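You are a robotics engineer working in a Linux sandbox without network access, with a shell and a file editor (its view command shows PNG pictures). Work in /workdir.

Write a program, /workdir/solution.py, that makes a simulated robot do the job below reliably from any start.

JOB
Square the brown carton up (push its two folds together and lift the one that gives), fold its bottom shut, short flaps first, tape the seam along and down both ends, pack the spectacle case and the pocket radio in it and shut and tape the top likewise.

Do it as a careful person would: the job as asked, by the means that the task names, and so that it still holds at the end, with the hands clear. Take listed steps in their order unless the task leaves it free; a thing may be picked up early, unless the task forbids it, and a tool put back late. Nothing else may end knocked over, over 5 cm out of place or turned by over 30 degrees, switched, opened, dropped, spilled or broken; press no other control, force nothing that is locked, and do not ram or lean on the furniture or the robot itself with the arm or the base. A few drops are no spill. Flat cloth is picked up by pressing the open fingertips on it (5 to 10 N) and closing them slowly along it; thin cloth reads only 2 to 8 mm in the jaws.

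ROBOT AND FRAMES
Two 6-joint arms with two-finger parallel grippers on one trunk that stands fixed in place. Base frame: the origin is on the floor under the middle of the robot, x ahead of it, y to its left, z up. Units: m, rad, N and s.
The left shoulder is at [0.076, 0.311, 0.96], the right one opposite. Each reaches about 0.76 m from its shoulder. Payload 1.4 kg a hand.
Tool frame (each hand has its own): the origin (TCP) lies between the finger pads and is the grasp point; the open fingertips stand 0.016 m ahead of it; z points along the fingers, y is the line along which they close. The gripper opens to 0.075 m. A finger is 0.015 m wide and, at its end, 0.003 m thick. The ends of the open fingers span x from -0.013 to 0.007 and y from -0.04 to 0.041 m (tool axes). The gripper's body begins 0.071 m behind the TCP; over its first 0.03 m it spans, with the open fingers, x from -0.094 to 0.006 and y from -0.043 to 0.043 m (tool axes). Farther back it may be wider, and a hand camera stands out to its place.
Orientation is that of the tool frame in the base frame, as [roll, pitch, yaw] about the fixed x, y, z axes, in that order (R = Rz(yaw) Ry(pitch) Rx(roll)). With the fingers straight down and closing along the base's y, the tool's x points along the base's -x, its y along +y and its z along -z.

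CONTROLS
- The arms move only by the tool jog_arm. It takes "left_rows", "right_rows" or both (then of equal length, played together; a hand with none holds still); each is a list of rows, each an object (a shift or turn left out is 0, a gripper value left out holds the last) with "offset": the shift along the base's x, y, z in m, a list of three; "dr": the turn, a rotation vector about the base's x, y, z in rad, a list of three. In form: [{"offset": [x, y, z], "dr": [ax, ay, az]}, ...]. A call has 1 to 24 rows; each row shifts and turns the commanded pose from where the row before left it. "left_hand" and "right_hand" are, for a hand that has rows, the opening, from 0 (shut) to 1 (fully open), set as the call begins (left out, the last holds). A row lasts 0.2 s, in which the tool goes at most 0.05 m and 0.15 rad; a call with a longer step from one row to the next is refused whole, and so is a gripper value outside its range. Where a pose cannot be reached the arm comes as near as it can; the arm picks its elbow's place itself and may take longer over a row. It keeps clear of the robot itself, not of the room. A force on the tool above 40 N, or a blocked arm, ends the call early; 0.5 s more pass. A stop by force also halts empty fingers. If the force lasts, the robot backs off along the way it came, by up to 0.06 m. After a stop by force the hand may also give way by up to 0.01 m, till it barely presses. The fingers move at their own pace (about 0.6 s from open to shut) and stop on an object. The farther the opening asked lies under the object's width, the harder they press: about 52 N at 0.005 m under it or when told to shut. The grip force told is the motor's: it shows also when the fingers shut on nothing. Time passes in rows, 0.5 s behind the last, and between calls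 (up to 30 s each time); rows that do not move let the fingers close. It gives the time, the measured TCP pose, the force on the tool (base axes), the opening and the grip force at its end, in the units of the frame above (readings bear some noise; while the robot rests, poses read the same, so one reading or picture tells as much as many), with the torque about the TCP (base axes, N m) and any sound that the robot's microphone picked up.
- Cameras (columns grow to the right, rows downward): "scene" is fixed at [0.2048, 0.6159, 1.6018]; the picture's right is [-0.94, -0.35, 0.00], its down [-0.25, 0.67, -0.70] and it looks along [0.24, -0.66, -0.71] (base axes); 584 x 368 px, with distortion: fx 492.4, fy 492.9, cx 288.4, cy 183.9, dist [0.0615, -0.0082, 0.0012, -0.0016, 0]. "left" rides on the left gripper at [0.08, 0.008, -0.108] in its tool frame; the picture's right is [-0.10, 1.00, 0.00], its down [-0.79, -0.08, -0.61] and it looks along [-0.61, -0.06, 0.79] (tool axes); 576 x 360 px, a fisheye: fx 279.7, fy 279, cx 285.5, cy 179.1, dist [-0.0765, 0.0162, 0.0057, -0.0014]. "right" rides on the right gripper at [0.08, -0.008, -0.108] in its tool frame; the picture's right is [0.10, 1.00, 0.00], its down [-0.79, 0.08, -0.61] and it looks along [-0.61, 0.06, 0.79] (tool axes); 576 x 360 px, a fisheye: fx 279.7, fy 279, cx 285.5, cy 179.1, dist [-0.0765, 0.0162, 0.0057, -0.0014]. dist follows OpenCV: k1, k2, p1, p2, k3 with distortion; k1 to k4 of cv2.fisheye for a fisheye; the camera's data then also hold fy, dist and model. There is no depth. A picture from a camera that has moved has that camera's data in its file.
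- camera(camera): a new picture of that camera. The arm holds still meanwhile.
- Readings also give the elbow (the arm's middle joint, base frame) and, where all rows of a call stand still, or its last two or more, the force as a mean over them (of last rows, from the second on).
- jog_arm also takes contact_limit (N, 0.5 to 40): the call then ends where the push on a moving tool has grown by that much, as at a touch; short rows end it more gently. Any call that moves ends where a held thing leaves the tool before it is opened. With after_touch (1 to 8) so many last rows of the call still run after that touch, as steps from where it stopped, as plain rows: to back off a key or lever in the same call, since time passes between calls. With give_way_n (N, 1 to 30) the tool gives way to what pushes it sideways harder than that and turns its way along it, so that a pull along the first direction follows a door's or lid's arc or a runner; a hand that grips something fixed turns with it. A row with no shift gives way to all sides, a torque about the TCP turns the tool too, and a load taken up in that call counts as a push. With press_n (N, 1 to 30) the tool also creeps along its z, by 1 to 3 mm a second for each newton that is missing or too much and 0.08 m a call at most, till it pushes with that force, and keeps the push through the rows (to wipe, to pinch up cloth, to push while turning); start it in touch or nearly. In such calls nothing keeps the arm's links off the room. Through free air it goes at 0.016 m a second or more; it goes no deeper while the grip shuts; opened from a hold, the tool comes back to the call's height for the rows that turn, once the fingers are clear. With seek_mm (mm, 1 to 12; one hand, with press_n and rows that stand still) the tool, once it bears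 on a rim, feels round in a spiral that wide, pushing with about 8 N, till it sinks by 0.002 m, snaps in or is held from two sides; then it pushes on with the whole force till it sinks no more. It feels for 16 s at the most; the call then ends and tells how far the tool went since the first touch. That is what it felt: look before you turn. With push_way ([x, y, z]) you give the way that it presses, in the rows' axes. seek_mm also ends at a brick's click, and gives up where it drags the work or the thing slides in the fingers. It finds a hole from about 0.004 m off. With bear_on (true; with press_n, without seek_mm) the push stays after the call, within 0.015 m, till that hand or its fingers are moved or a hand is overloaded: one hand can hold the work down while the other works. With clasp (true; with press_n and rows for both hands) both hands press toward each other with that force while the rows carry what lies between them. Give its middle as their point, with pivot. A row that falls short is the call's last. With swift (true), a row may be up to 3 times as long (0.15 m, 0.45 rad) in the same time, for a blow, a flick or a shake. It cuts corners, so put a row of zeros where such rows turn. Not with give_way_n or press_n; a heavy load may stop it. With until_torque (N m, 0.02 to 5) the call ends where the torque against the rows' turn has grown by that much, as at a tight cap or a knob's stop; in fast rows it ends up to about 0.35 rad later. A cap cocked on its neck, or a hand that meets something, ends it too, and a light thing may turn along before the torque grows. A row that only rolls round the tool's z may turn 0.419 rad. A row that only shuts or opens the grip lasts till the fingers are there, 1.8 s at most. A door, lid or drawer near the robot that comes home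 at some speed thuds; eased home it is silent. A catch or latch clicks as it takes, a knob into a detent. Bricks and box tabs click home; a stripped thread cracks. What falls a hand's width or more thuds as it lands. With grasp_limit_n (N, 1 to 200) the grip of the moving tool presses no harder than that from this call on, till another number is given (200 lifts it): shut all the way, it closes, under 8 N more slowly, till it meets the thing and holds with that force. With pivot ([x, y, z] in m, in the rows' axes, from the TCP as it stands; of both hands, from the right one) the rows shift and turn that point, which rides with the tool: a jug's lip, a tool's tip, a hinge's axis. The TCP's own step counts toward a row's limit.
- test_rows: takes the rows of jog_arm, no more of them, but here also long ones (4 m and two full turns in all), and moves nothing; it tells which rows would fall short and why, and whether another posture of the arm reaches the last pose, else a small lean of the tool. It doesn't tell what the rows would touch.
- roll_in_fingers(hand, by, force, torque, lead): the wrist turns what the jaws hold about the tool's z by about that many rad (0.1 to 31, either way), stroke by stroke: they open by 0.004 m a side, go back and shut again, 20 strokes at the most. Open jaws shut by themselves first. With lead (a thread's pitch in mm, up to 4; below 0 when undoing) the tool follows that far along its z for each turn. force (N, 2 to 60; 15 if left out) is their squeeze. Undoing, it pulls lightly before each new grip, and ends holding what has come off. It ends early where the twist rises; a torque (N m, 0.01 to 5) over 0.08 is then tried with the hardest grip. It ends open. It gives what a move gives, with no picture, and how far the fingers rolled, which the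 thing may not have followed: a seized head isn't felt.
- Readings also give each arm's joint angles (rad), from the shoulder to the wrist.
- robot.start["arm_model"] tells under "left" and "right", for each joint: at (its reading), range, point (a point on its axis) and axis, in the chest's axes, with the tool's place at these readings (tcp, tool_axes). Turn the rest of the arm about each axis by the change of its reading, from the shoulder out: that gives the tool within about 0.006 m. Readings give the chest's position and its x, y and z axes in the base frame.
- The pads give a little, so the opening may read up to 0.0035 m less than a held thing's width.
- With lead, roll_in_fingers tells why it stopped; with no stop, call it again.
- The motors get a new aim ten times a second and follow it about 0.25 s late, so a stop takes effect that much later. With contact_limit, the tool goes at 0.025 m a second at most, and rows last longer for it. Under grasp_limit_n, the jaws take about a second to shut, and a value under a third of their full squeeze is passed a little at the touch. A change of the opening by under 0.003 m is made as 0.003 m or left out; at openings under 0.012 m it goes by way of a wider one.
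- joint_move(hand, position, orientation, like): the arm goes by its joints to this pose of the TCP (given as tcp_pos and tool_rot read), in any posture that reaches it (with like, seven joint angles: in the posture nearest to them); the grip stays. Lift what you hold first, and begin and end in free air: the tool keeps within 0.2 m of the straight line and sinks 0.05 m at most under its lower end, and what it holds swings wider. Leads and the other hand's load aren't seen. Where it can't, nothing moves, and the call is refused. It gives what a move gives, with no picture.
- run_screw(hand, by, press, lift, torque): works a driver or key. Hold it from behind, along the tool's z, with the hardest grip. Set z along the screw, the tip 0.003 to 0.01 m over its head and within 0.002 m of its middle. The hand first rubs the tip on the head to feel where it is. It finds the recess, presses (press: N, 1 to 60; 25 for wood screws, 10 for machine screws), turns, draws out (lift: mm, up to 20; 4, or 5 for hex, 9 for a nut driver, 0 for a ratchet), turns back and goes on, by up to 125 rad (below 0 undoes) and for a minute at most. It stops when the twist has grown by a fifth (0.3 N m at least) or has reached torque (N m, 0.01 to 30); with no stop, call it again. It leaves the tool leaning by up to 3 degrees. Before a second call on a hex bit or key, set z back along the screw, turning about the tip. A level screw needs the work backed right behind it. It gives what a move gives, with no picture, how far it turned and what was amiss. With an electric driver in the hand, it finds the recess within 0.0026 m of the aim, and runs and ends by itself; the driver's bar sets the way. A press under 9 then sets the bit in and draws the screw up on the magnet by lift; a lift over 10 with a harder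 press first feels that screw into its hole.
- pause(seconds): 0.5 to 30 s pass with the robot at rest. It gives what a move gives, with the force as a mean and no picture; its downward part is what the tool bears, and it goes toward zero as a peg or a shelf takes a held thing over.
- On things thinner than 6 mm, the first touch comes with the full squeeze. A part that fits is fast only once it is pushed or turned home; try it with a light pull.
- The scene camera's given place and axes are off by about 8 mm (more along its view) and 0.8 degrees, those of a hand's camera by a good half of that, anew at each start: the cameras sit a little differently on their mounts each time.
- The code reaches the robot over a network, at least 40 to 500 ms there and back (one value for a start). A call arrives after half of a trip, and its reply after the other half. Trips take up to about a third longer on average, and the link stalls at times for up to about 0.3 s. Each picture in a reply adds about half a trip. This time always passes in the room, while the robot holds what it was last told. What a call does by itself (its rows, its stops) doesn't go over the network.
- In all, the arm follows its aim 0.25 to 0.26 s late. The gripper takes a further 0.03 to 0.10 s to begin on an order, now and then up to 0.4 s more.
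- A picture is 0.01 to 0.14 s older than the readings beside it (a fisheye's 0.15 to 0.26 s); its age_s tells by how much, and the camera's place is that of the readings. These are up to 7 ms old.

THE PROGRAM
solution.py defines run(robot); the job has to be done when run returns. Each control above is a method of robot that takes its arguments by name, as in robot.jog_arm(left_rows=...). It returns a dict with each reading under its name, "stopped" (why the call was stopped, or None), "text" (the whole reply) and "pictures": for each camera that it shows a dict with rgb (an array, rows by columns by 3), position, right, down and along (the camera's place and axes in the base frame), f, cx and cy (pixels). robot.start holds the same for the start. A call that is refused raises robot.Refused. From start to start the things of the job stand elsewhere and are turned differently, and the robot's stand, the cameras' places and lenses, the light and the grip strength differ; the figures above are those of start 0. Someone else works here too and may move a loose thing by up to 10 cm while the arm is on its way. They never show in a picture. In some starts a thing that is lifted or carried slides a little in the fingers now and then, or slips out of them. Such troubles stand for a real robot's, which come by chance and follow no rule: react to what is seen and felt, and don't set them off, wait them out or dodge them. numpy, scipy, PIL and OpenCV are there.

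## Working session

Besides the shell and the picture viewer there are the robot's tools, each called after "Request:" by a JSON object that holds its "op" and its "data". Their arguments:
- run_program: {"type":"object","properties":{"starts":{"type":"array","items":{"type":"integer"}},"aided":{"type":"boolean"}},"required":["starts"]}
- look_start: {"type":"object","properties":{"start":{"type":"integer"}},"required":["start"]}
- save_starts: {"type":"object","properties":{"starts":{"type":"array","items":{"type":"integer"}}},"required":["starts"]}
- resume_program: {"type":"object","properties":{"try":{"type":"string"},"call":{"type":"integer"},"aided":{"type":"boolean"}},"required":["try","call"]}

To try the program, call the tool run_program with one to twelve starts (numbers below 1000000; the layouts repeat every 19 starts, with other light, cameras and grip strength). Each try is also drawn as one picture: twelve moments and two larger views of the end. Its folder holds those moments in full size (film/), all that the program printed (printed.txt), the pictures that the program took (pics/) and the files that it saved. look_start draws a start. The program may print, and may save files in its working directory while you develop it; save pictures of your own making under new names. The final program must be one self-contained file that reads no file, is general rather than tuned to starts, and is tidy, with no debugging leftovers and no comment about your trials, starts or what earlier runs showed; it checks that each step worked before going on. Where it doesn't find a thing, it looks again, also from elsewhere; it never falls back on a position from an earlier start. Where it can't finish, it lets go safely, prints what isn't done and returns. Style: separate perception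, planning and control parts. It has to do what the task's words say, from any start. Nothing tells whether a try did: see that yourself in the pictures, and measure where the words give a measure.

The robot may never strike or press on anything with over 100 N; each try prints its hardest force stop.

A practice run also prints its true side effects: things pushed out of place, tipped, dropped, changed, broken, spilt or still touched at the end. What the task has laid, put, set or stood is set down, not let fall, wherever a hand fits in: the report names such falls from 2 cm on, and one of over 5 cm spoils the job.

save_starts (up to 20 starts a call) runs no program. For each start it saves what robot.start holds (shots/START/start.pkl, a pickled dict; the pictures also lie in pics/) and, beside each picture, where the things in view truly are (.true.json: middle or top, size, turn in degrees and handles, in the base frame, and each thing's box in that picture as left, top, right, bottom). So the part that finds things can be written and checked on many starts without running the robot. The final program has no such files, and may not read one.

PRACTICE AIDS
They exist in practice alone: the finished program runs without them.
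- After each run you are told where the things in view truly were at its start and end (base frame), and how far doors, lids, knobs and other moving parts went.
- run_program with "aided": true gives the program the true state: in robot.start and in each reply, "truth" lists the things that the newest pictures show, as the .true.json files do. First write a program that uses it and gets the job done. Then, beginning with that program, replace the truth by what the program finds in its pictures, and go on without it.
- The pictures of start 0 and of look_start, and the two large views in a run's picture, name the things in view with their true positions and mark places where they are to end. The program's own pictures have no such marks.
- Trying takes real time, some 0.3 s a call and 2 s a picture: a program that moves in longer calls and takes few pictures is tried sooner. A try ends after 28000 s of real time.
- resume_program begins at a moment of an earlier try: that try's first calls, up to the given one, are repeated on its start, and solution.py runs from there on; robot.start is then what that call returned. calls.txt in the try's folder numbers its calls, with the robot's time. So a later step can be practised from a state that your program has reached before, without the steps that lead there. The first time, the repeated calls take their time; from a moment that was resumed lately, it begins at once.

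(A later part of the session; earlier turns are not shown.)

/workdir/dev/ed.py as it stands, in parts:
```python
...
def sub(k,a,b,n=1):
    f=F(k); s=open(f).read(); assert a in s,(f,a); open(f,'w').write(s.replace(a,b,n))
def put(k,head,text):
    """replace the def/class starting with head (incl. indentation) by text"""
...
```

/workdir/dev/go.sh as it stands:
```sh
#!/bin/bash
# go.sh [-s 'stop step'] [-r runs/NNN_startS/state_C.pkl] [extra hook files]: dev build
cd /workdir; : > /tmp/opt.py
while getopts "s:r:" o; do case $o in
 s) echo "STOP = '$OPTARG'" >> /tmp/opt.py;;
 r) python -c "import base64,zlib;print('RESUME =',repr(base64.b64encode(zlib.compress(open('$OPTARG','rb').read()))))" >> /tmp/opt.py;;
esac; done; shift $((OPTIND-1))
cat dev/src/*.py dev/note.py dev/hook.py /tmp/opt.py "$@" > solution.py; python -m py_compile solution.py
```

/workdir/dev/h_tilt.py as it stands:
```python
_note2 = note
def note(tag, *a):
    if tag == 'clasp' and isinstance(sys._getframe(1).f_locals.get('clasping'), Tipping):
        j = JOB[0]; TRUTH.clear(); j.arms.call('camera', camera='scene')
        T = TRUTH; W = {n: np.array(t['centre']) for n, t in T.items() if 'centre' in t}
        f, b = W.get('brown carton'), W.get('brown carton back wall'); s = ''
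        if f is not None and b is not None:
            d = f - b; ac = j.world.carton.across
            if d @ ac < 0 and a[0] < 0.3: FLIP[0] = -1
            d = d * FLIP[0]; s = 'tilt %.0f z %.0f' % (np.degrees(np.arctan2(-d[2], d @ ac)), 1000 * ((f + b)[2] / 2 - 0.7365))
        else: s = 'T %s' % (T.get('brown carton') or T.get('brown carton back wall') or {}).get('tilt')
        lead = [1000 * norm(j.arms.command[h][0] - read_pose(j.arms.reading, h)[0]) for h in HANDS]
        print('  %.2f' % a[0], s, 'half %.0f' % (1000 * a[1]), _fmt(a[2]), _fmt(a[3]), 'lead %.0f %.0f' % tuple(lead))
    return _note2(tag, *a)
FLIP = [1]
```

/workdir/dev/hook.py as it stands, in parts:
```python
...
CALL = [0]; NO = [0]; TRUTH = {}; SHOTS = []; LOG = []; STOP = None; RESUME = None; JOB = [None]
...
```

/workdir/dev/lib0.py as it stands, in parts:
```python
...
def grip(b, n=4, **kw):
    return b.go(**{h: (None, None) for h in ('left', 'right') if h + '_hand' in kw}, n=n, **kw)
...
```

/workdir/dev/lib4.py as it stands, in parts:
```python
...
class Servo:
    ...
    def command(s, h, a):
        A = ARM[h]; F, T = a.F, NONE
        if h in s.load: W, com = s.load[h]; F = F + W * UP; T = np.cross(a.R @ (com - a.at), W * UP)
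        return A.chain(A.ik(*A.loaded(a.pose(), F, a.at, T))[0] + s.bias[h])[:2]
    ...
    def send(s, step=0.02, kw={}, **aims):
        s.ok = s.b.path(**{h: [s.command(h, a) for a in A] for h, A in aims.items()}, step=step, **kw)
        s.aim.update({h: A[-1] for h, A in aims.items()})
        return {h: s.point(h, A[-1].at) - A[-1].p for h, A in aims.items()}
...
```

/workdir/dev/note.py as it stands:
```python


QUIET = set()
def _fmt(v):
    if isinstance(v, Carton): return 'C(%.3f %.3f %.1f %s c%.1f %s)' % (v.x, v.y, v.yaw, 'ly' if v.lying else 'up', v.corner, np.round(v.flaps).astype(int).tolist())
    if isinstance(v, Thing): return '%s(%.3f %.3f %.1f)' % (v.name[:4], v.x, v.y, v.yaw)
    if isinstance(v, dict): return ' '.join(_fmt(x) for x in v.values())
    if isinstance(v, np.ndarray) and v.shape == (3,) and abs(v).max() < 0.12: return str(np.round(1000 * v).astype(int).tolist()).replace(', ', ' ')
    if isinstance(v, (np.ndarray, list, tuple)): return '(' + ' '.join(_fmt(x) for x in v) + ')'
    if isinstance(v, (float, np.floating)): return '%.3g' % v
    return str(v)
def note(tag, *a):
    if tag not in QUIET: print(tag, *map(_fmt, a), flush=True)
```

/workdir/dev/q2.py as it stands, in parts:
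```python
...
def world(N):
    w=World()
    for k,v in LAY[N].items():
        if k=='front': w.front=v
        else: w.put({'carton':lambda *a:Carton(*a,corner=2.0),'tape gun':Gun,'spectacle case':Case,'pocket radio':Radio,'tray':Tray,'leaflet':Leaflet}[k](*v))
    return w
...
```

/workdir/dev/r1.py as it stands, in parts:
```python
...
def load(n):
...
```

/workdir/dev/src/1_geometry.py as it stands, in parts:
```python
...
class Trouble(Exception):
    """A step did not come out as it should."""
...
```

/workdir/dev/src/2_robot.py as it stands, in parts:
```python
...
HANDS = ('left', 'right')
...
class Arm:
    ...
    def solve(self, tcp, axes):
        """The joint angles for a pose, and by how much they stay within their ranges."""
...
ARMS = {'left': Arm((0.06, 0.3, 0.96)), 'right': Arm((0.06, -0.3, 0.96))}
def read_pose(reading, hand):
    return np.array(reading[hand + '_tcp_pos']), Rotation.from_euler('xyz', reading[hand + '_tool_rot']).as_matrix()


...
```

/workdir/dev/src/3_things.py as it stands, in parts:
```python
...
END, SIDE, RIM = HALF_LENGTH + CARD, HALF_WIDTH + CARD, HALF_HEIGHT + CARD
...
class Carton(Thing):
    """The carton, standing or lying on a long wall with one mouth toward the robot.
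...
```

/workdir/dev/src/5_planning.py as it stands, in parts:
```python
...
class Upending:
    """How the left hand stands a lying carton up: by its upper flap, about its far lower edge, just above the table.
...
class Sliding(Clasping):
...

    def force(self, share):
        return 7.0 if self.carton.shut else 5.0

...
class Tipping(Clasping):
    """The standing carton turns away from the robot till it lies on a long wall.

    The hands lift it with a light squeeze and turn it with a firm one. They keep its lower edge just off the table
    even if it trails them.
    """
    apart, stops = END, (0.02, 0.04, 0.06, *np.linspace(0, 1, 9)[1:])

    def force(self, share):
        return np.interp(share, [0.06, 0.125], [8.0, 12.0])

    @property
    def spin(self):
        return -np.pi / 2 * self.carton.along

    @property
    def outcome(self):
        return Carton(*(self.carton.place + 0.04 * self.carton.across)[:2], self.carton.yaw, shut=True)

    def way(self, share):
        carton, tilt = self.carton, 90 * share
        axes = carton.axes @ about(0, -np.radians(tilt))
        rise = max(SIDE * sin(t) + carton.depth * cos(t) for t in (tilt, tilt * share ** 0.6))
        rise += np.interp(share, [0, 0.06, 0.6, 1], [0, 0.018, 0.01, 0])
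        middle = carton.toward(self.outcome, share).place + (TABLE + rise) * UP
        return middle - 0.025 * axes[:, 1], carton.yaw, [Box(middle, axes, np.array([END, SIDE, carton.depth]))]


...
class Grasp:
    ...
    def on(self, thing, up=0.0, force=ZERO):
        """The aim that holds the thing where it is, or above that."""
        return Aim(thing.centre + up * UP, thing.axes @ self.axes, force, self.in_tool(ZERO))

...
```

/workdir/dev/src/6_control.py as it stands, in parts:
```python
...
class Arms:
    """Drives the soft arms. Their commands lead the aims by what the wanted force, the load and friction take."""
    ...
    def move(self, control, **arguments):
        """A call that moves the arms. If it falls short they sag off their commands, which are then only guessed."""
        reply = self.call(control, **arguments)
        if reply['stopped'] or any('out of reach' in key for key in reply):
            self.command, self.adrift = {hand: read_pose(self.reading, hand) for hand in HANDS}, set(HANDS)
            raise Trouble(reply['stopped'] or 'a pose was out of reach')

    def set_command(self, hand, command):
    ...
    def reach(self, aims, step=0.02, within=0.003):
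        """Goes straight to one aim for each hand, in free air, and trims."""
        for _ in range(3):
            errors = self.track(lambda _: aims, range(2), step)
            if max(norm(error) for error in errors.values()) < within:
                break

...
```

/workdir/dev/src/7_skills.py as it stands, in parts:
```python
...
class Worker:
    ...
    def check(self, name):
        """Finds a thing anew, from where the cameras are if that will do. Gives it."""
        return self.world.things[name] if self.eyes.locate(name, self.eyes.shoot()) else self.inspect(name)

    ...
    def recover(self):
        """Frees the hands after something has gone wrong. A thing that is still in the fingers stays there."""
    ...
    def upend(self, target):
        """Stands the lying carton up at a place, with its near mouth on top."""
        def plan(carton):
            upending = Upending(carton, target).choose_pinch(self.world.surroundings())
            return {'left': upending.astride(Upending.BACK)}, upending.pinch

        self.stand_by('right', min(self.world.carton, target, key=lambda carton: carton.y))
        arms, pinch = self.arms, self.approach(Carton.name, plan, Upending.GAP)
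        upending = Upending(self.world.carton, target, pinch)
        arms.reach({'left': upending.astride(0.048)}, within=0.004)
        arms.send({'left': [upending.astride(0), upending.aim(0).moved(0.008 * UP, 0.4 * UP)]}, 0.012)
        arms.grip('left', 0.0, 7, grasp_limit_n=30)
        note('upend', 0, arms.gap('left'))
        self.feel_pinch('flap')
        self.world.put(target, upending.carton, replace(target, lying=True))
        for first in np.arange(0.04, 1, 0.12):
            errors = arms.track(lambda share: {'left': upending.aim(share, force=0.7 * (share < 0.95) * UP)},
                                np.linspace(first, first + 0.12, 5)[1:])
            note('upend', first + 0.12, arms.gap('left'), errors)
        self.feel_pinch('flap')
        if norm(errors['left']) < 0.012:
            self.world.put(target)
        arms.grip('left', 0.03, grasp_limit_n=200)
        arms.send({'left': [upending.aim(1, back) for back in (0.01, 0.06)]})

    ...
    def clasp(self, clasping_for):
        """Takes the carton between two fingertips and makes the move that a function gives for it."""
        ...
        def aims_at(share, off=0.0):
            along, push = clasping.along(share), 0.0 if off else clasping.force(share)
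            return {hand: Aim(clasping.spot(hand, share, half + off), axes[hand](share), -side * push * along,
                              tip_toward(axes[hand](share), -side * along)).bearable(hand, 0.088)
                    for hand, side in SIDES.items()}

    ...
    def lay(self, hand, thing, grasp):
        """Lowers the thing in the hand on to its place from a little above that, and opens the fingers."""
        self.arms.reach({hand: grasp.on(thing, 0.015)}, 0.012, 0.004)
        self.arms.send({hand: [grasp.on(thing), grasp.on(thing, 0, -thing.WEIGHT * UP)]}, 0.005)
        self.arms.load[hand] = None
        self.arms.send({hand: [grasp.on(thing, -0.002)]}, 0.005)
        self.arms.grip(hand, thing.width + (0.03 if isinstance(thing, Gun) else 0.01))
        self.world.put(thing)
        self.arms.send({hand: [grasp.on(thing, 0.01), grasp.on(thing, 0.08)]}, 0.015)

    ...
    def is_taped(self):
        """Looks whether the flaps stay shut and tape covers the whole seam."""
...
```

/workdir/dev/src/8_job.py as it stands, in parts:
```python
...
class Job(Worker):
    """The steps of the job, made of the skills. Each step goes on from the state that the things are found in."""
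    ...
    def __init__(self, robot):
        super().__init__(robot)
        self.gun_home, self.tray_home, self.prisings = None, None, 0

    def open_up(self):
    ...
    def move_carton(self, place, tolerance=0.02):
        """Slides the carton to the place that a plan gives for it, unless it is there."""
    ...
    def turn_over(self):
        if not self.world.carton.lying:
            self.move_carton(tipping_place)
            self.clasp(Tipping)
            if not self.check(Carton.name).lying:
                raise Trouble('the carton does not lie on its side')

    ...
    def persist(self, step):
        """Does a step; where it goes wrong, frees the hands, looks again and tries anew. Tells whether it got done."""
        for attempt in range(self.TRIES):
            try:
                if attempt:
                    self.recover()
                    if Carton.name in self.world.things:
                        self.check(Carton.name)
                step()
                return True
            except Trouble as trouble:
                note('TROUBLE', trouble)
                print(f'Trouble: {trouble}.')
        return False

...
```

```bash
cd /workdir; grep -h "clasp\|lead\|STOP" runs/128_start1034/detail.txt | tail -42 | cut -c1-170; grep -n "def tipping_place" -A16 dev/src/5_planning.py; grep -n "class Aim" -A32 dev/src/*.py | cut -d- -f3- 
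```

```text
clasp 0.4 0.112 [0 -1 -1] [0 0 0]
clasp 0.6 0.112 [1 1 -1] [0 1 0]
clasp 0.8 0.112 [0 0 -1] [0 0 0]
clasp 1 0.111 [0 4 -1] [-3 2 0]
clasp 1 0.111 [-1 0 -1] [-1 1 0]
  #263 lead left 0.071 ['persist', 'seal', 'tape', 'press_shut'] [-0.    0.01 -0.01  0.01 -0.   -0.  ]
clasp 0 0.0775 [-1 -2 2] [2 -1 3]
clasp 0 0.0775 [3 1 2] [2 1 2]
clasp 0.333 0.0771 [4 3 1] [4 4 0]
clasp 0.667 0.077 [1 1 1] [0 2 0]
clasp 1 0.0765 [0 0 1] [1 0 -1]
clasp 1 0.0766 [0 0 1] [0 0 -1]
clasp 0 0.113 [1 0 3] [1 1 1]
clasp 0 0.113 [1 -1 2] [2 1 1]
clasp 0.333 0.113 [-7 -4 -1] [2 0 1]
clasp 0.667 0.114 [-3 1 -2] [1 0 0]
clasp 1 0.115 [2 3 -2] [-1 2 0]
clasp 1 0.115 [2 2 -2] [-2 2 0]
clasp 0 0.111 [-1 -2 6] [-1 2 2]
clasp 0 0.111 [4 -2 6] [2 -2 0]
clasp 0.02 0.111 [3 1 -3] [-2 0 -2]
  #364 lead left 0.078 ['persist', 'turn_over', 'clasp', 'sweep'] [-0.   -0.   -0.01  0.04 -0.01 -0.01]
clasp 0.04 0.111 [-6 4 -12] [-3 4 1]
  #365 STOP stopped in row 3 (left hand): the arm was blocked; the commanded pose is now the measured one []
  #365 lead left 0.091 ['persist', 'turn_over', 'clasp', 'sweep'] [ 0.   -0.01 -0.01  0.03 -0.02 -0.01]
#365 TROUBLE ['turn_over', 'clasp', 'follow_', 'jog', 'move']
clasp 0 0.111 [2 -4 9] [-1 0 1]
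clasp 0 0.111 [6 -3 9] [3 -3 0]
clasp 0.02 0.11 [5 -1 0] [0 -2 -4]
clasp 0.04 0.111 [0 6 -9] [-3 5 -2]
  #388 lead left 0.079 ['persist', 'turn_over', 'clasp', 'sweep'] [-0.    0.   -0.    0.04 -0.02 -0.  ]
clasp 0.06 0.111 [-14 2 -17] [-2 5 5]
  #389 lead left 0.073 ['persist', 'turn_over', 'clasp', 'sweep'] [ 0.   -0.01 -0.01  0.01 -0.   -0.01]
clasp 0.125 0.111 [3 2 1] [-2 0 -2]
clasp 0.25 0.111 [2 -1 6] [-1 -2 0]
clasp 0.375 0.111 [0 1 -1] [0 1 2]
clasp 0.5 0.111 [0 0 1] [0 -1 1]
clasp 0.625 0.111 [1 0 2] [0 0 0]
clasp 0.75 0.112 [0 0 1] [1 -1 -1]
clasp 0.875 0.112 [1 0 0] [0 0 2]
clasp 1 0.112 [1 0 2] [3 -1 8]
clasp 1 0.112 [1 -1 2] [3 0 8]
672:def tipping_place(carton, world):
673-    """Where the standing carton is best tipped away from the robot."""
674-    def rate(there):
675-        edge = there.x - carton.depth * there.across[0] - END * abs(there.along[0]) - world.front
676-        placing = min(footing(there, world), footing(Tipping(there).outcome, world), edge / 0.02 + 2.5, 1)
677-        return placing - 2 * np.hypot(there.x - 0.43, there.y + 0.12) - 0.015 * abs(there.yaw + 78)
678-
679-    return best_place(carton, rate, [0.45, -0.15, -78], [0.03, 0.04, 6])
680-
681-
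682-def clear_place(carton, world):
683-    """The nearest place at which the carton leaves the reserved places free."""
684-    def rate(there):
685-        return min(footing(there, world), 1) - 3 * there.apart(carton) - 0.005 * abs(there.yaw + 70)
686-
687-    return best_place(carton, rate, [carton.x, carton.y - 0.03, -60], [0.02, 0.05, 10], 0.3)
688-
dev/src/5_planning.py:5:class Aim:
    """The tool's point `at` (in its own frame) is to be at `point`, pushing with `force`."""
    point: np.ndarray
    axes: np.ndarray
    force: np.ndarray = field(default_factory=ZERO.copy)
    at: np.ndarray = field(default_factory=TIP.copy)

    def pose(self):
        return self.point - self.axes @ self.at, self.axes

    def moved(self, shift, force=ZERO):
        return Aim(self.point + shift, self.axes, force, self.at)

    def bearable(self, hand, most):
        """The aim with no more force than a command that leads by `most` gives; a longer lead counts as a block."""
        arm = ARMS[hand]
        q = arm.solve(*self.pose())[0]
        lead = norm(arm.pose(q + arm.lead(q, self.at, self.force))[0] - arm.pose(q)[0])
        return self.moved(ZERO, self.force * most / max(lead, most))


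def poses_of(aims):
    return tuple(map(np.array, zip(*(aim.pose() for aim in aims))))


def room(spheres, boxes, other=None):
    """The free distance round each sphere: to the table, the robot's body, the boxes and the other arm's spheres."""
    centres = spheres[..., :3]
    free = np.minimum(centres[..., 2] - TABLE, box_distance(centres, boxes + BODY))
    if other is not None:
        free = np.minimum(free, sphere_distance(centres, other) - np.minimum(1.5 * spheres[..., 3], 0.025))
    return free - spheres[..., 3]
```

```bash
cd /workdir; dev/go.sh -s 'packing the pocket' -r runs/131_start1040/state_322.pkl dev/h_tilt.py
```

```text
(no output)
```

Request:
{"op": "resume_program", "data": {"try": "131_start1040", "call": 322, "aided": true}}

```text
start 1040: the program ran to its end; ended at 768 s after 136 calls; force stops 0; side effects: found tray was pushed out of place; picture: runs/133_start1040/film.png
truly, at the start (base frame, m): brown carton middle [0.472, -0.085, 0.737], turned -77.0 degrees; spectacle case middle [0.486, 0.201, 0.757], turned -89.0 degrees; brown carton inside top [0.433, -0.094, 0.813], turned -77.0 degrees; pocket radio middle [0.484, 0.119, 0.77], turned -3.0 degrees; brown carton left bottom flap middle [0.386, -0.069, 0.743], turned to 0.0 degrees (shut 90.0, open 0.0); brown carton front bottom flap middle [0.39, -0.104, 0.737], turned to 0.0 degrees (shut 90.0, open 0.0); brown carton back bottom flap middle [0.423, -0.25, 0.746], turned to 0.0 degrees (shut 90.0, open 0.0); brown carton left wall middle [0.464, -0.051, 0.743], turned to 2.0 degrees (shut 90.0, open 0.0); brown carton back wall middle [0.505, -0.232, 0.746], turned to 178.0 degrees (shut 90.0, open 0.0); brown carton left top flap middle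 [0.542, -0.034, 0.743], turned to 0.0 degrees (shut 90.0, open 0.0); brown carton front top flap middle [0.554, -0.067, 0.737], turned to 0.0 degrees (shut 90.0, open 0.0); brown carton back top flap middle [0.587, -0.213, 0.746], turned to 0.0 degrees (shut 90.0, open 0.0); lost property tray middle [0.485, 0.161, 0.742], turned -91.0 degrees
truly, at the end (base frame, m): brown carton middle [0.477, -0.07, 0.782], turned -55.0 degrees; spectacle case middle [0.459, -0.128, 0.76], turned -142.0 degrees; brown carton inside top [0.414, -0.115, 0.743], turned -55.0 degrees; pocket radio middle [0.481, 0.186, 0.77], turned -1.0 degrees; brown carton left top flap middle [0.352, -0.027, 0.862], turned to 1.2 degrees (shut 90.0, open 0.0); brown carton front top flap middle [0.477, -0.07, 0.866], turned to -0.6 degrees (shut 90.0, open 0.0); brown carton back top flap middle [0.356, -0.164, 0.866], turned to 0.3 degrees (shut 90.0, open 0.0); brown carton right top flap middle [0.481, -0.208, 0.862], turned to -0.0 degrees (shut 90.0, open 0.0); brown carton left wall middle [0.351, -0.026, 0.782], turned to 87.4 degrees (shut 90.0, open 0.0); brown carton back wall middle [0.356, -0.164, 0.782], turned to 92.6 degrees (shut 90.0, open 0.0); brown carton left bottom flap middle [0.375, -0.056, 0.741], turned to 90.0 degrees (shut 90.0, open 0.0); brown carton front bottom flap middle [0.446, -0.092, 0.737], turned to 90.3 degrees (shut 90.0, open 0.0); brown carton back bottom flap middle [0.387, -0.142, 0.737], turned to 90.2 degrees (shut 90.0, open 0.0); brown carton right wall middle [0.481, -0.209, 0.782], turned to 87.4 degrees (shut 90.0, open 0.0); brown carton right bottom flap middle [0.458, -0.178, 0.741], turned to 90.0 degrees (shut 90.0, open 0.0); lost property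 tray middle [0.483, 0.229, 0.742], turned -89.0 degrees
truly, parts that move: brown carton left bottom flap turns from 90 (shut) to 0 (open) degrees: 0 at the start, 0 to 159.6 on the way, 90 at the end; brown carton front bottom flap turns from 90 (shut) to 0 (open) degrees: 0 at the start, -1.9 to 90.5 on the way, 90.3 at the end; brown carton back bottom flap turns from 90 (shut) to 0 (open) degrees: 0 at the start, -9.4 to 90.3 on the way, 90.2 at the end; brown carton left wall turns from 90 (shut) to 0 (open) degrees: 2 at the start, 2 to 135 on the way, 87.4 at the end; brown carton back wall turns from 90 (shut) to 0 (open) degrees: 178 at the start, 45 to 178 on the way, 92.6 at the end; brown carton left top flap turns from 90 (shut) to 0 (open) degrees: 0 at the start, 0 to 3.1 on the way, 1.2 at the end; brown carton front top flap turns from 90 (shut) to 0 (open) degrees: 0 at the start, -8.4 to 4.7 on the way, -0.6 at the end; brown carton back top flap turns from 90 (shut) to 0 (open) degrees: 0 at the start, -0.8 to 2.2 on the way, 0.3 at the end
#322 turning the    0.00 tilt 0 z 120 half 113 [-1 -1 4] [0 -1 1] lead 45 39
  0.00 tilt 0 z 120 half 113 [3 -2 4] [2 -2 0] lead 43 41
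  0.02 tilt 0 z 123 half 113 [1 1 -5] [-2 1 -3] lead 47 39
  0.04 tilt 2 z 129 half 113 [-5 4 -10] [-3 4 0] lead 55 35
  0.06 tilt 9 z 137 half 113 [-3 3 -6] [-1 2 1] lead 58 34
  0.12 T 109 half 112 [-1 1 -1] [-1 3 3] lead 81 50
  0.25 T 168 half 112 [1 -3 8] [1 -3 -1] lead 70 55
  0.38 tilt 88 z 134 half 113 [0 1 0] [0 0 2] lead 67 54
  0.50 T 174 half 113 [3 0 1] [-1 -1 0] lead 60 55
  0.62 T 175 half 113 [0 0 2] [0 -1 0] lead 52 56
  0.75 T 173 half 113 [1 -1 -2] [1 -1 2] lead 47 57
  0.88 T 174 half 113 [1 0 2] [1 -1 -1] lead 41 58
  1.00 T 180 half 113 [1 1 3] [0 0 8] lead 38 55
  1.00 T 180 half 113 [1 1 3] [0 1 8] lead 38 54
#402 standing it  #426 packing the  #458 packing the  end #458 t=766 cpu=27
```

```bash
cd /workdir; grep -h "STOP" runs/*/printed.txt | grep -i "reach\|\['" | cut -c1-220 | tail -12; echo; grep -l "out of reach" runs/1[0-3]*/printed.txt | tr '\n' ' '; echo; sed -n '/packing the spec/,$p' runs/133_start1040/detail.txt | cut -c1-200; sed -n '/^class Packing/,/^def drawing_for/p' dev/src/5_planning.py; sed -n '/^class World/,$p' dev/src/3_things.py
```

```text
STOP None ['right hand out of reach, approached as far as the arm can: row 1 (row 1: joint 4 at its end (1 is at the shoulder); short by 0.017 m and 0.017 rad)']
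STOP None ["left hand out of reach, approached as far as the arm can: row 1 (row 1: the arm can't take that pose from this posture; short by 0.014 m and 0.0 rad)"]
STOP None ['left hand out of reach, approached as far as the arm can: row 1 (row 1: joint 4 at its end (1 is at the shoulder); short by 0.007 m and 0.035 rad)']
STOP None ['left hand out of reach, approached as far as the arm can: row 4 (row 4: joint 4 at its end (1 is at the shoulder); short by 0.008 m and 0.035 rad)']
STOP None ['left hand out of reach, approached as far as the arm can: row 1 (row 1: joint 4 at its end (1 is at the shoulder); short by 0.019 m and 0.0 rad)']
  #570 STOP None ['left hand out of reach, approached as far as the arm can']
  #599 STOP None ['left hand out of reach, approached as far as the arm can']
  #605 STOP None ['right hand out of reach, approached as far as the arm can']
#378 standing it  #405 packing the  #442 packing the    #471 STOP None ['left hand out of reach, approached as far as the arm can']
  #457 STOP None ['left hand out of reach, approached as far as the arm can']
  #482 STOP None ['left hand out of reach, approached as far as the arm can']
  #353 STOP None ['rightrow 2 (row 2: joint 4 at its end (1 is at the shoulder); short by 0.016 m and 0.035 rad)']

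runs/100_start51/printed.txt runs/104_start57/printed.txt runs/130_start1040/printed.txt 
STEP packing the spectacle case
#426 t=711 packing the spectacle case
packing for (-0.24 -2.2 0.35 -2.38 0.55 -2.64)
packing for (-0.23 -2.23 0.47 -2.34 0.2 -2.44)
place packing_place 0.97 (0.417 -0.115 -55.1) 0.966
packing for (0.42 -2.23 0.47 -2.34 0.2 -2.44)
  #432 look ok 0.94/5.2 spec(0.481 0.272 2.7) ERR 3 4 z0.757 y-0.3 t0 
gap 0.0518
  #444 look ok 0.97/4.1 C(0.420 -0.116 -52.5 up c90.1 [2, 3, 1, 2]) ERR 6 1 z0.782 y2.2 t90 c=87 b:93/91/90/90 t:1/-0/-1/0
  #458 look ok 0.84/4.7,0.84/4.7 spec(0.466 -0.127 -52.2) ERR 7 1 z0.760 y-0.2 t0 
STEP packing the pocket radio
#458 t=766 packing the pocket radio
class Packing:
    """How the left hand stands an item in the carton: toward its right end, clear of the left flap's sweep.

    The item is gripped near that end, so that the hand's camera fits in too, and leans so that the fingers do.
    A berth is the item's place along and across the carton, its lean, and how far from its middle it is gripped.
    """
    BERTHS = {Case: (0.03, 0.025, 10, 0.038), Radio: (0.042, -0.032, -10, 0.025),
              FlatRadio: (0.042, -0.034, -16, 0.025)}

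    def __init__(self, kind, turn=0, tilt=41):
        self.kind, self.turn = kind, turn
        self.along, self.across, self.lean, ahead = self.BERTHS[kind]
        above = max(kind.half[2] - 0.013, 0.023 - kind.half[2])
        self.grasp = Grasp(kind, ahead * heading(turn) + above * UP, tool(turn, tilt))

    def way(self, carton):
        """The item over the flaps, within them, and in its place."""
        floor = 2 * CARD + 0.002
        stations = ((self.kind.half[0] - 0.093, 0.6, 0.187), (self.along, 0.8, 0.135), (self.along, 1, floor))
        return [self.kind(*(carton.place + along * carton.along + share * self.across * carton.across)[:2],
                          carton.yaw + self.turn, TABLE + up, share * self.lean * cos(self.turn))
                for along, share, up in stations]

    def retaking(self, item, carton):
        """How the hand must have an item that lies in the carton: it leans the more, the nearer that is to a wall."""
        there = self.way(carton)[-1]
        place = item.place + (there.place - item.place) @ item.along * item.along
        lean = np.degrees(np.arctan((place - carton.place) @ there.across / 0.095))
        return replace(there.at(place, there.yaw + wrap(item.yaw - there.yaw, 180)), lean=lean)

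    def ease(self, stations, boxes):
        aims = [self.grasp.on(item) for item in stations]
        return ease('left', *poses_of(aims), [boxes] * len(aims), hand_spheres(self.kind.width + 0.01)).min()


PACKINGS = {kind: [Packing(kind, turn, tilt) for tilt in (39, 44, 49) for turn in (0, 180)] for kind in Packing.BERTHS}


def packing_for(item, carton, boxes):
    """The way round, and the hand's tilt, at which an item is most easily taken and stood in the carton."""
    def rate(packing):
        taking = packing.grasp.skewed('left', item, boxes + carton.hull())[1]
        return round(min(taking, packing.ease(packing.way(carton), boxes)), 2)

    note('packing for', [rate(packing) for packing in PACKINGS[type(item)]])
    return max(PACKINGS[type(item)], key=rate)


def is_berthed(item, carton):
    """Whether an item in the carton is out of the left flap's sweep; the case must also leave room for the radio."""
    core = core_of(item)[0]
    corners = (core.centre + lattice((-1, 1), (-1, 1), 1) * core.half @ core.axes.T - carton.centre) @ carton.axes
    from_hinge = np.hypot(corners[:, 0] + HALF_LENGTH, HINGE_HEIGHT[LEFT] - corners[:, 2]).min() - item.rounding
    return from_hinge > FLAP - 0.007 and (not isinstance(item, Case) or corners[:, 1].min() - item.rounding > -0.024)


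def drawing_for(item, carton, boxes):
class World:
    """What is known of the table: the things on it by name, its front and left edges, and the places to be kept free.

    After a move that may have failed, a thing has other states in which it may be, until it is seen again.
    """

    def __init__(self):
        self.things, self.otherwise, self.front, self.left, self.reserved = {}, {}, None, None, []

    @property
    def carton(self):
        return self.things[Carton.name]

    @property
    def items(self):
        return [thing for thing in self.things.values() if isinstance(thing, Item)]

    def put(self, thing, *otherwise):
        self.things[thing.name], self.otherwise[thing.name] = thing, otherwise

    def without(self, *names):
        world = copy(self)
        world.things = {name: thing for name, thing in self.things.items() if name not in names}
        return world

    def obstacles(self, *without):
        return [box for thing in self.without(*without).things.values() for box in thing.hull()]

    def surroundings(self, *without):
        """All obstacles but the carton."""
        return self.obstacles(Carton.name, *without)
```

```bash
cd /workdir/dev; cat ed.py; cat > /tmp/e.py <<'E'
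from ed import *
sub(6, """        if reply['stopped'] or any('out of reach' in key for key in reply):
            self.command, self.adrift = {hand: read_pose(self.reading, hand) for hand in HANDS}, set(HANDS)
            raise Trouble(reply['stopped'] or 'a pose was out of reach')
""", """        mishap = reply['stopped'] or '; '.join(f'{key}: {reply[key]}' for key in reply if 'out of reach' in key)
        if mishap:
            self.command, self.adrift = {hand: read_pose(self.reading, hand) for hand in HANDS}, set(HANDS)
            raise Trouble(mishap)
""")
sub(7, """        self.arms.load[hand] = None
        self.arms.send({hand: [grasp.on(thing, -0.002)]}, 0.005)
        self.arms.grip(hand, thing.width + (0.03 if isinstance(thing, Gun) else 0.01))
        self.world.put(thing)
""", """        self.arms.load[hand] = None
        self.world.put(thing)
        self.arms.send({hand: [grasp.on(thing, -0.002)]}, 0.005)
        self.arms.grip(hand, thing.width + (0.03 if isinstance(thing, Gun) else 0.01))
""")
sub(7, """        upending = Upending(self.world.carton, target, pinch)
        arms.reach(""", """        upending = Upending(self.world.carton, target, pinch)
        self.world.put(upending.carton, replace(upending.carton, lying=False))
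        arms.reach(""")
sub(8, """        self.gun_home, self.tray_home, self.prisings = None, None, 0
""", """        self.gun_home, self.tray_home, self.prisings, self.tipped = None, None, 0, False
""")
sub(8, """        if not self.world.carton.lying:
            self.move_carton(tipping_place)
            self.clasp(Tipping)
""", """        \"\"\"Tips the carton on its side. If it is found standing after that, its tape tells which way up it is.\"\"\"
        if self.tipped and not self.world.carton.shut and not self.is_taped():
            carton = self.world.carton
            self.world.put(Carton(carton.x, carton.y, carton.yaw, lying=False, shut=True))
        if not self.world.carton.shut:
            self.move_carton(tipping_place)
            self.tipped = True
            self.clasp(Tipping)
""")
sub(8, """            except Trouble as trouble:
                note('TROUBLE', trouble)
                print(f'Trouble: {trouble}.')
""", """            except Exception as trouble:
                note('TROUBLE', trouble)
                print(f'{type(trouble).__name__}: {trouble}.')
""")
sub(5, """    def force(self, share):
        return 7.0 if""", """    @property
    def force(self):
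        return 7.0 if""")
sub(5, """    The hands lift it with a light squeeze and turn it with a firm one. They keep its lower edge just off the table
    even if it trails them.
    \"\"\"
    apart, stops = END, (0.02, 0.04, 0.06, *np.linspace(0, 1, 9)[1:])

    def force(self, share):
        return np.interp(share, [0.06, 0.125], [8.0, 12.0])
""", """    The hands keep its lower edge just off the table even if it trails them.
    \"\"\"
    apart, force, stops = END, 10.5, (0.02, 0.04, 0.06, *np.linspace(0, 1, 9)[1:])
""")
sub(7, "clasping.force(share)", "clasping.force")
E
PYTHONPATH=. python /tmp/e.py; grep -n "def way_out" -A22 src/5_planning.py; grep -n "^def route" -A36 src/5_planning.py
cat > h_lay.py <<'E'
_grip = Arms.grip; ONCE = []
def grip_(self, hand, gap, *a, **k):
    arm = ARMS[hand]; q, m = arm.solve(*self.command[hand])
    print('  #%d grip' % CALL[0], hand, 'q', q.round(2), 'low', (q - arm.LOW).round(2), 'high', (arm.HIGH - q).round(2))
    if sys._getframe(1).f_code.co_name == 'lay' and hand == 'left' and len(ONCE) < 2:
        ONCE.append(1)
        if len(ONCE) == 1: _grip(self, hand, gap, *a, **k)
        self.command, self.adrift = {h: read_pose(self.reading, h) for h in HANDS}, set(HANDS)
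        raise Trouble('test')
    return _grip(self, hand, gap, *a, **k)
Arms.grip = grip_
MOST = 6; QUIET.discard('look')
E
cd ..; dev/go.sh -s 'folding the top' -r runs/133_start1040/state_426.pkl dev/h_lay.py
```

```text
import re,glob
def F(k): return glob.glob('/workdir/dev/src/%d_*.py'%k)[0]
def sub(k,a,b,n=1):
    f=F(k); s=open(f).read(); assert a in s,(f,a); open(f,'w').write(s.replace(a,b,n))
def put(k,head,text):
    """replace the def/class starting with head (incl. indentation) by text"""
    f=F(k); L=open(f).read().split('\n'); i=[n for n,l in enumerate(L) if l.startswith(head)]; assert len(i)==1,(head,i); i=i[0]
    ind=len(head)-len(head.lstrip()); j=i+1
    while j<len(L) and (not L[j].strip() or len(L[j])-len(L[j].lstrip())>ind): j+=1
    while not L[j-1].strip(): j-=1
    new=text.strip('\n').split('\n') if text.strip() else []
    if not new:
        while j<len(L) and not L[j].strip(): j+=1
    open(f,'w').write('\n'.join(L[:i]+new+L[j:]))
def before(k,head,text):
    f=F(k); s=open(f).read(); assert s.count('\n'+head)==1,(head,s.count('\n'+head))
    open(f,'w').write(s.replace('\n'+head,'\n'+text.strip('\n')+('\n\n' if head.startswith(' ') else '\n\n\n')+head))
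81:def way_out(hand, tcp, axes, shape, boxes, other):
82-    """The shift that gets a hand clear of what it touches: back along its fingers and up, unless that is barred."""
83-    arm, liked = ARMS[hand], unit(0.7 * UP - axes[:, 2])
84-
85-    def score(ways):
86-        q, margin = arm.solve(tcp + unit(ways)[:, None] * np.array([[0.015], [0.035], [0.06]]), axes)
87-        free = np.minimum(room(arm.spheres(q, shape), boxes, other).min(-1), 0.025)
88-        return free.mean(-1) / 0.01 + np.minimum(10 * margin.min(-1), 1) + unit(ways) @ liked
89-
90-    return 0.06 * unit(maximise(score, liked, [0.6] * 3, 48, 4)[1])
91-
92-
93-def viewpoint(hand, target, wanted, boxes, other):
94-    """An aim from which the hand's camera has the target in the free part of its picture, near the wanted place."""
95-    arm, place, shape = ARMS[hand], camera_mount(hand)[0], hand_spheres(OPEN)
96-
97-    def poses(p):
98-        eye = wanted + p[:, :3]
99-        facing = frame(target - eye, unit(arm.base - target) * [1, 1, 0] - 0.5 * UP)
100-        axes = facing @ about(2, p[:, 3]) @ about(1, 0.3 + p[:, 4])
101-        return eye - axes @ place, axes
102-
103-    def score(p):
39:def route(arm, start, goal, shape, boxes, other):
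40-    """Joint angles to pass through on the way to the goal, or None. Near its ends the way may be as tight as they."""
41-    levers = np.array([0.45, 0.45, 0.35, 0.2, 0.2, 0.08])
42-    steps = np.linspace(0, 1, 17)[:, None]
43-    rng = np.random.default_rng(0)
44-
45-    def far(a, b):
46-        return norm((a - b) * levers)
47-
48-    def free(q):
49-        return room(arm.spheres(q, shape), boxes, other).min(-1)
50-
51-    at_start, at_goal = free(start) - 0.002, free(goal) - 0.002
52-
53-    def clear(q):
54-        need = np.minimum(0.03, np.minimum(at_start + 0.15 * far(q, start), at_goal + 0.15 * far(q, goal)))
55-        return (free(q) >= need) & (arm.solve(*arm.pose(q))[1] > 0)
56-
57-    def joined(a, b):
58-        return clear(a[..., None, :] + (b - a)[..., None, :] * steps[1:-1]).all(-1)
59-
60-    if joined(start, goal):
61-        return [goal]
62-    firsts = seconds = np.empty((0, 6))
63-    for spread in (0.2, 0.35, 0.5, 0.6, 0.8, 0.8):
64-        vias = start + (goal - start) * rng.random((200, 1)) + spread * rng.normal(size=(200, 6))
65-        vias = np.clip(vias, arm.LOW + 0.1, arm.HIGH - 0.1)
66-        vias = vias[clear(vias)]
67-        out, home = joined(start, vias), joined(goal, vias)
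68-        if (out & home).any():
69-            vias = vias[out & home]
70-            return [vias[np.argmin(far(vias, start) + far(vias, goal))], goal]
71-        firsts, seconds = np.vstack([firsts, vias[out]]), np.vstack([seconds, vias[home]])
72-        if len(firsts) and len(seconds):
73-            length = far(firsts, start)[:, None] + far(firsts[:, None], seconds) + far(seconds, goal)
74-            i, j = np.unravel_index(np.argsort(length, axis=None)[:120], length.shape)
75-            good = np.flatnonzero(joined(firsts[i], seconds[j]))
```

Request:
{"op": "resume_program", "data": {"try": "133_start1040", "call": 426, "aided": true}}

```text
start 1040: the program ran to its end; ended at 841 s after 80 calls; force stops 0; side effects: found tray was pushed out of place; picture: runs/134_start1040/film.png
truly, at the start (base frame, m): brown carton middle [0.472, -0.085, 0.737], turned -77.0 degrees; spectacle case middle [0.486, 0.201, 0.757], turned -89.0 degrees; brown carton inside top [0.433, -0.094, 0.813], turned -77.0 degrees; pocket radio middle [0.484, 0.119, 0.77], turned -3.0 degrees; brown carton left bottom flap middle [0.386, -0.069, 0.743], turned to 0.0 degrees (shut 90.0, open 0.0); brown carton front bottom flap middle [0.39, -0.104, 0.737], turned to 0.0 degrees (shut 90.0, open 0.0); brown carton back bottom flap middle [0.423, -0.25, 0.746], turned to 0.0 degrees (shut 90.0, open 0.0); brown carton left wall middle [0.464, -0.051, 0.743], turned to 2.0 degrees (shut 90.0, open 0.0); brown carton back wall middle [0.505, -0.232, 0.746], turned to 178.0 degrees (shut 90.0, open 0.0); brown carton left top flap middle [0.542, -0.034, 0.743], turned to 0.0 degrees (shut 90.0, open 0.0); brown carton front top flap middle [0.554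, -0.067, 0.737], turned to 0.0 degrees (shut 90.0, open 0.0); brown carton back top flap middle [0.587, -0.213, 0.746], turned to 0.0 degrees (shut 90.0, open 0.0); lost property tray middle [0.485, 0.161, 0.742], turned -91.0 degrees
truly, at the end (base frame, m): brown carton middle [0.481, -0.066, 0.782], turned -54.0 degrees; spectacle case middle [0.462, -0.124, 0.76], turned -142.0 degrees; brown carton inside top [0.419, -0.11, 0.743], turned -54.0 degrees; pocket radio middle [0.423, -0.175, 0.773], turned -47.0 degrees; brown carton front top flap middle [0.481, -0.065, 0.866], turned to -0.6 degrees (shut 90.0, open 0.0); brown carton left top flap middle [0.356, -0.023, 0.862], turned to 1.2 degrees (shut 90.0, open 0.0); brown carton back top flap middle [0.36, -0.161, 0.866], turned to 0.3 degrees (shut 90.0, open 0.0); brown carton right top flap middle [0.486, -0.204, 0.862], turned to -0.0 degrees (shut 90.0, open 0.0); brown carton left wall middle [0.355, -0.022, 0.782], turned to 87.4 degrees (shut 90.0, open 0.0); brown carton back wall middle [0.36, -0.161, 0.782], turned to 92.6 degrees (shut 90.0, open 0.0); brown carton left bottom flap middle [0.379, -0.052, 0.741], turned to 89.9 degrees (shut 90.0, open 0.0); brown carton front bottom flap middle [0.45, -0.088, 0.737], turned to 90.2 degrees (shut 90.0, open 0.0); brown carton right wall middle [0.486, -0.204, 0.782], turned to 87.4 degrees (shut 90.0, open 0.0); brown carton back bottom flap middle [0.391, -0.138, 0.737], turned to 90.2 degrees (shut 90.0, open 0.0); brown carton right bottom flap middle [0.463, -0.174, 0.741], turned to 89.9 degrees (shut 90.0, open 0.0); lost property tray middle [0.481, 0.229, 0.742], turned -89.0 degrees
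truly, parts that move: brown carton left bottom flap turns from 90 (shut) to 0 (open) degrees: 0 at the start, 0 to 96 on the way, 89.9 at the end; brown carton front bottom flap turns from 90 (shut) to 0 (open) degrees: 0 at the start, 0 to 90.4 on the way, 90.2 at the end; brown carton back bottom flap turns from 90 (shut) to 0 (open) degrees: 0 at the start, 0 to 90.3 on the way, 90.2 at the end; brown carton left wall turns from 90 (shut) to 0 (open) degrees: 2 at the start, 2 to 87.4 on the way, 87.4 at the end; brown carton back wall turns from 90 (shut) to 0 (open) degrees: 178 at the start, 92.6 to 178 on the way, 92.6 at the end; brown carton left top flap turns from 90 (shut) to 0 (open) degrees: 0 at the start, 0 to 1.2 on the way, 1.2 at the end; brown carton front top flap turns from 90 (shut) to 0 (open) degrees: 0 at the start, -8.4 to 0.8 on the way, -0.6 at the end; brown carton back top flap turns from 90 (shut) to 0 (open) degrees: 0 at the start, 0 to 0.3 on the way, 0.3 at the end
#426 packing the    #432 look ok 0.94/5.1 spec(0.481 0.272 2.7) ERR 3 4 z0.757 y-0.3 t0 
  #435 grip left q [-0.06  0.64  0.58 -0.46  0.01 -0.12] low [2.52 2.18 1.83 1.07 1.51 1.94] high [2.64 1.42 0.9  2.   1.49 2.18]
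  #443 look ok 0.97/4.1 C(0.420 -0.116 -52.4 up c90.1 [2, 3, 1, 2]) ERR 6 1 z0.782 y2.2 t90 c=87 b:93/91/90/90 t:1/-0/-1/0
  #450 grip left q [-0.88  1.11 -0.39  0.05  0.1   0.13] low [1.7  2.65 0.86 1.59 1.6  2.19] high [3.46 0.95 1.88 1.49 1.4  1.93]
#451 TROUBLE ['pack', 'stand_in_carton', 'set_down', 'lay', 'grip_']
Trouble: test.
  #455 grip left q [-0.88  1.08 -0.39  0.06  0.1   0.13] low [1.7  2.62 0.86 1.6  1.6  2.19] high [3.46 0.98 1.88 1.48 1.4  1.93]
  #461 look ok 0.91/4.2 C(0.427 -0.112 -52.2 up c90.2 [2, 3, 3, 2]) ERR 6 1 z0.782 y2.0 t90 c=87 b:90/90/90/90 t:1/-0/-1/0
  #468 look ok 0.83/4.8 spec(0.469 -0.124 -51.8) ERR 7 0 z0.760 y0.2 t0 
#468 packing the    #474 look ok 0.89/5.2 pock(0.485 0.190 -1.2) ERR 5 4 z0.770 y-0.2 t0 
  #476 grip left q [-0.31  0.58  0.54 -0.33  0.2  -0.22] low [2.27 2.12 1.79 1.21 1.7  1.84] high [2.89 1.48 0.94 1.86 1.3  2.28]
  #484 look ok 0.95/4.2 C(0.428 -0.112 -52.9 up c90.2 [2, 3, 1, 1]) ERR 7 1 z0.782 y1.3 t90 c=87 b:90/90/90/90 t:1/-0/-1/0
  #490 grip left q [-0.86  1.07 -0.41  0.12 -0.18 -0.09] low [1.72 2.6  0.84 1.65 1.32 1.97] high [3.44 0.99 1.89 1.42 1.68 2.15]
#490 TROUBLE ['pack', 'stand_in_carton', 'set_down', 'lay', 'grip_']
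Trouble: test.
  #494 grip left q [-0.86  1.04 -0.41  0.13 -0.18 -0.09] low [1.72 2.58 0.84 1.66 1.32 1.97] high [3.44 1.02 1.89 1.41 1.68 2.15]
  #500 look ok 0.92/4.4 C(0.428 -0.112 -52.6 up c90.3 [2, 3, 3, 2]) ERR 7 1 z0.782 y1.6 t90 c=87 b:90/90/90/90 t:1/-0/-1/0
  #506 look ok 0.59/6.9 0.59/6.9,0.86/7.1,0.41/6.9 pock(0.433 -0.173 -46.4) ERR 10 2 z0.773 y0.6 t0 
#506 folding the  end #506 t=840 cpu=12
```

```bash
cd /workdir; sed -n 352,361p runs/130_start1044/calls.txt | cut -c1-40 | paste - - - - -; grep "look" runs/132_start1044/detail.txt | tail -3 | cut -c1-120
cat > dev/h_roll.py <<'E'
_turn = Job.turn_over
def turn_(self):
    if 'tipped' not in vars(self) or not self.tipped:
        self.tipped = True; CALL[0] = 356
        a = self.arms; a.command, a.adrift = {h: read_pose(a.reading, h) for h in HANDS}, set(HANDS)
        c = Carton(0.437, -0.115, -77, lying=False, flaps=(90,) * 4); self.world.put(Tipping(c).outcome, c)
        self.recover()
        if not self.check(Carton.name).lying: raise Trouble('the carton does not lie on its side')
    else: _turn(self)
Job.turn_over = turn_
MOST = 6; QUIET.discard('look')
E
dev/go.sh -s 'packing the pocket' -r runs/131_start1044/state_311.pkl dev/h_roll.py
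```

```text
352 665.2 s jog_arm	353 666.6 s jog_arm	354 668.0 s jog_arm	355 669.5 s jog_arm	356 671.6 s jog_arm
357 673.0 s pause	358 673.4 s camera	359 673.8 s camera	360 674.3 s camera	361 677.4 s pause
  #349 look ok 0.93/4.3,0.91/4.2 C(0.429 -0.119 -77.8 up c87.1 [90, 90, 85, 85]) ERR -4 -7 z0.856 y-0.9 t90 c=87 b:94/99
  #355 look ok 0.93/4.2 C(0.427 -0.121 -77.0 up c87.1 [90, 89, 88, 85]) ERR -7 -9 z0.856 y-0.1 t90 c=87 b:94/99/90/90 t:
  #390 look ok 0.94/4.3,0.78/4.4 C(0.471 -0.112 -74.6 ly c90.0 [0, 0, 0, 0]) ERR -6 -7 z0.813 y-0.2 t180 c=87 b:94/-/90/
```

Request:
{"op": "resume_program", "data": {"try": "130_start1044", "call": 356, "aided": true}}

```text
start 1044: the program ran to its end; ended at 804 s after 79 calls; force stops 0; side effects: none; picture: runs/135_start1044/film.png
truly, at the start (base frame, m): brown carton middle [0.462, -0.156, 0.737], turned -77.0 degrees; spectacle case middle [0.451, 0.243, 0.757], turned -69.0 degrees; brown carton inside top [0.424, -0.165, 0.813], turned -77.0 degrees; pocket radio middle [0.477, 0.166, 0.77], turned 17.0 degrees; brown carton front bottom flap middle [0.381, -0.175, 0.737], turned to 0.0 degrees (shut 90.0, open 0.0); brown carton left bottom flap middle [0.377, -0.14, 0.743], turned to 0.0 degrees (shut 90.0, open 0.0); brown carton back bottom flap middle [0.413, -0.321, 0.746], turned to 0.0 degrees (shut 90.0, open 0.0); brown carton left wall middle [0.455, -0.122, 0.743], turned to 2.0 degrees (shut 90.0, open 0.0); brown carton back wall middle [0.495, -0.303, 0.746], turned to 178.0 degrees (shut 90.0, open 0.0); brown carton left top flap middle [0.533, -0.105, 0.743], turned to 0.0 degrees (shut 90.0, open 0.0); brown carton front top flap middle [0.544, -0.138, 0.737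], turned to 0.0 degrees (shut 90.0, open 0.0); brown carton back top flap middle [0.577, -0.284, 0.746], turned to 0.0 degrees (shut 90.0, open 0.0); lost property tray middle [0.464, 0.205, 0.742], turned -71.0 degrees
truly, at the end (base frame, m): brown carton middle [0.486, -0.062, 0.782], turned -55.0 degrees; spectacle case middle [0.466, -0.115, 0.76], turned -147.0 degrees; brown carton inside top [0.423, -0.106, 0.743], turned -55.0 degrees; pocket radio middle [0.479, 0.166, 0.77], turned 16.0 degrees; brown carton left top flap middle [0.362, -0.017, 0.862], turned to 1.2 degrees (shut 90.0, open 0.0); brown carton front top flap middle [0.486, -0.062, 0.866], turned to -0.1 degrees (shut 90.0, open 0.0); brown carton back top flap middle [0.364, -0.154, 0.866], turned to 0.6 degrees (shut 90.0, open 0.0); brown carton right top flap middle [0.489, -0.201, 0.862], turned to -1.5 degrees (shut 90.0, open 0.0); brown carton left wall middle [0.361, -0.016, 0.782], turned to 87.5 degrees (shut 90.0, open 0.0); brown carton back wall middle [0.364, -0.155, 0.782], turned to 92.5 degrees (shut 90.0, open 0.0); brown carton left bottom flap middle [0.384, -0.047, 0.741], turned to 90.1 degrees (shut 90.0, open 0.0); brown carton front bottom flap middle [0.455, -0.084, 0.737], turned to 90.3 degrees (shut 90.0, open 0.0); brown carton back bottom flap middle [0.395, -0.133, 0.737], turned to 90.4 degrees (shut 90.0, open 0.0); brown carton right wall middle [0.488, -0.2, 0.782], turned to 87.5 degrees (shut 90.0, open 0.0); brown carton right bottom flap middle [0.466, -0.17, 0.741], turned to 90.1 degrees (shut 90.0, open 0.0); lost property tray middle [0.466, 0.206, 0.742], turned -72.0 degrees
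truly, parts that move: brown carton front bottom flap turns from 90 (shut) to 0 (open) degrees: 0 at the start, -1 to 90.4 on the way, 90.3 at the end; brown carton left bottom flap turns from 90 (shut) to 0 (open) degrees: 0 at the start, 0 to 154.8 on the way, 90.1 at the end; brown carton back bottom flap turns from 90 (shut) to 0 (open) degrees: 0 at the start, -9 to 90.5 on the way, 90.4 at the end; brown carton left wall turns from 90 (shut) to 0 (open) degrees: 2 at the start, 2 to 135 on the way, 87.5 at the end; brown carton back wall turns from 90 (shut) to 0 (open) degrees: 178 at the start, 45 to 178 on the way, 92.5 at the end; brown carton left top flap turns from 90 (shut) to 0 (open) degrees: 0 at the start, 0 to 3.5 on the way, 1.2 at the end; brown carton front top flap turns from 90 (shut) to 0 (open) degrees: 0 at the start, -0.6 to 4.6 on the way, -0.1 at the end; brown carton back top flap turns from 90 (shut) to 0 (open) degrees: 0 at the start, -1.3 to 1.5 on the way, 0.6 at the end
#311 turning the    #365 look ok 0.74/4.5,0.86/4.4 C(0.471 -0.110 -70.1 up c91.5 [90, 90, 91, 97]) ERR -8 -7 z0.782 y-0.8 t90 c=88 b:91/96/90/90 t:1/-0/-0/1
#365 TROUBLE ['turn_']
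Trouble: the carton does not lie on its side.
  #371 look ok 0.88/4.4 C(0.471 -0.110 -70.2 up c91.5 [90, 91, 92, 101]) ERR -8 -7 z0.782 y-0.9 t90 c=88 b:91/96/90/90 t:1/-0/-0/1
  #378 look ok 0.91/4.8 C(0.476 -0.111 -70.0 up c91.5 [92, 92, 95, 96]) ERR -2 -8 z0.782 y-0.7 t90 c=88 b:91/96/90/90 t:1/-0/-0/1
taped xxxxxxxxxxx
  #384 look ok 0.92/4.7 C(0.478 -0.111 -70.0 up c91.5 [92, 92, 91, 89]) ERR -1 -8 z0.782 y-0.7 t90 c=88 b:91/96/90/90 t:1/-0/-0/1
taped xxxxxxxxxxx
#384 standing it  #384 packing the    #390 look ok 0.83/4.5 C(0.475 -0.111 -69.8 up c90.0 [1, 1, -3, 0]) ERR -4 -8 z0.782 y-0.5 t90 c=88 b:91/96/90/90 t:1/-0/-0/1
  #403 look ok 0.83/4.4,0.75/4.5 C(0.410 -0.116 -55.8 up c90.0 [0, -1, -1, 0]) ERR -8 -7 z0.782 y-0.5 t90 c=88 b:91/96/90/90 t:1/-0/-0/1
  #409 look ok 0.91/5.7 spec(0.451 0.237 20.5) ERR 0 -6 z0.757 y-0.5 t0 
  #419 look ok 0.81/5.1 C(0.417 -0.113 -56.4 up c90.1 [1, -1, 2, -5]) ERR -1 -4 z0.782 y-1.0 t90 c=88 b:-/96/90/90 t:1/-0/-0/1
  #435 look ok 0.84/6.1,0.84/6.1 spec(0.467 -0.126 -57.1) ERR 1 -11 z0.760 y-0.1 t0 
#435 packing the  end #435 t=803 cpu=12
```

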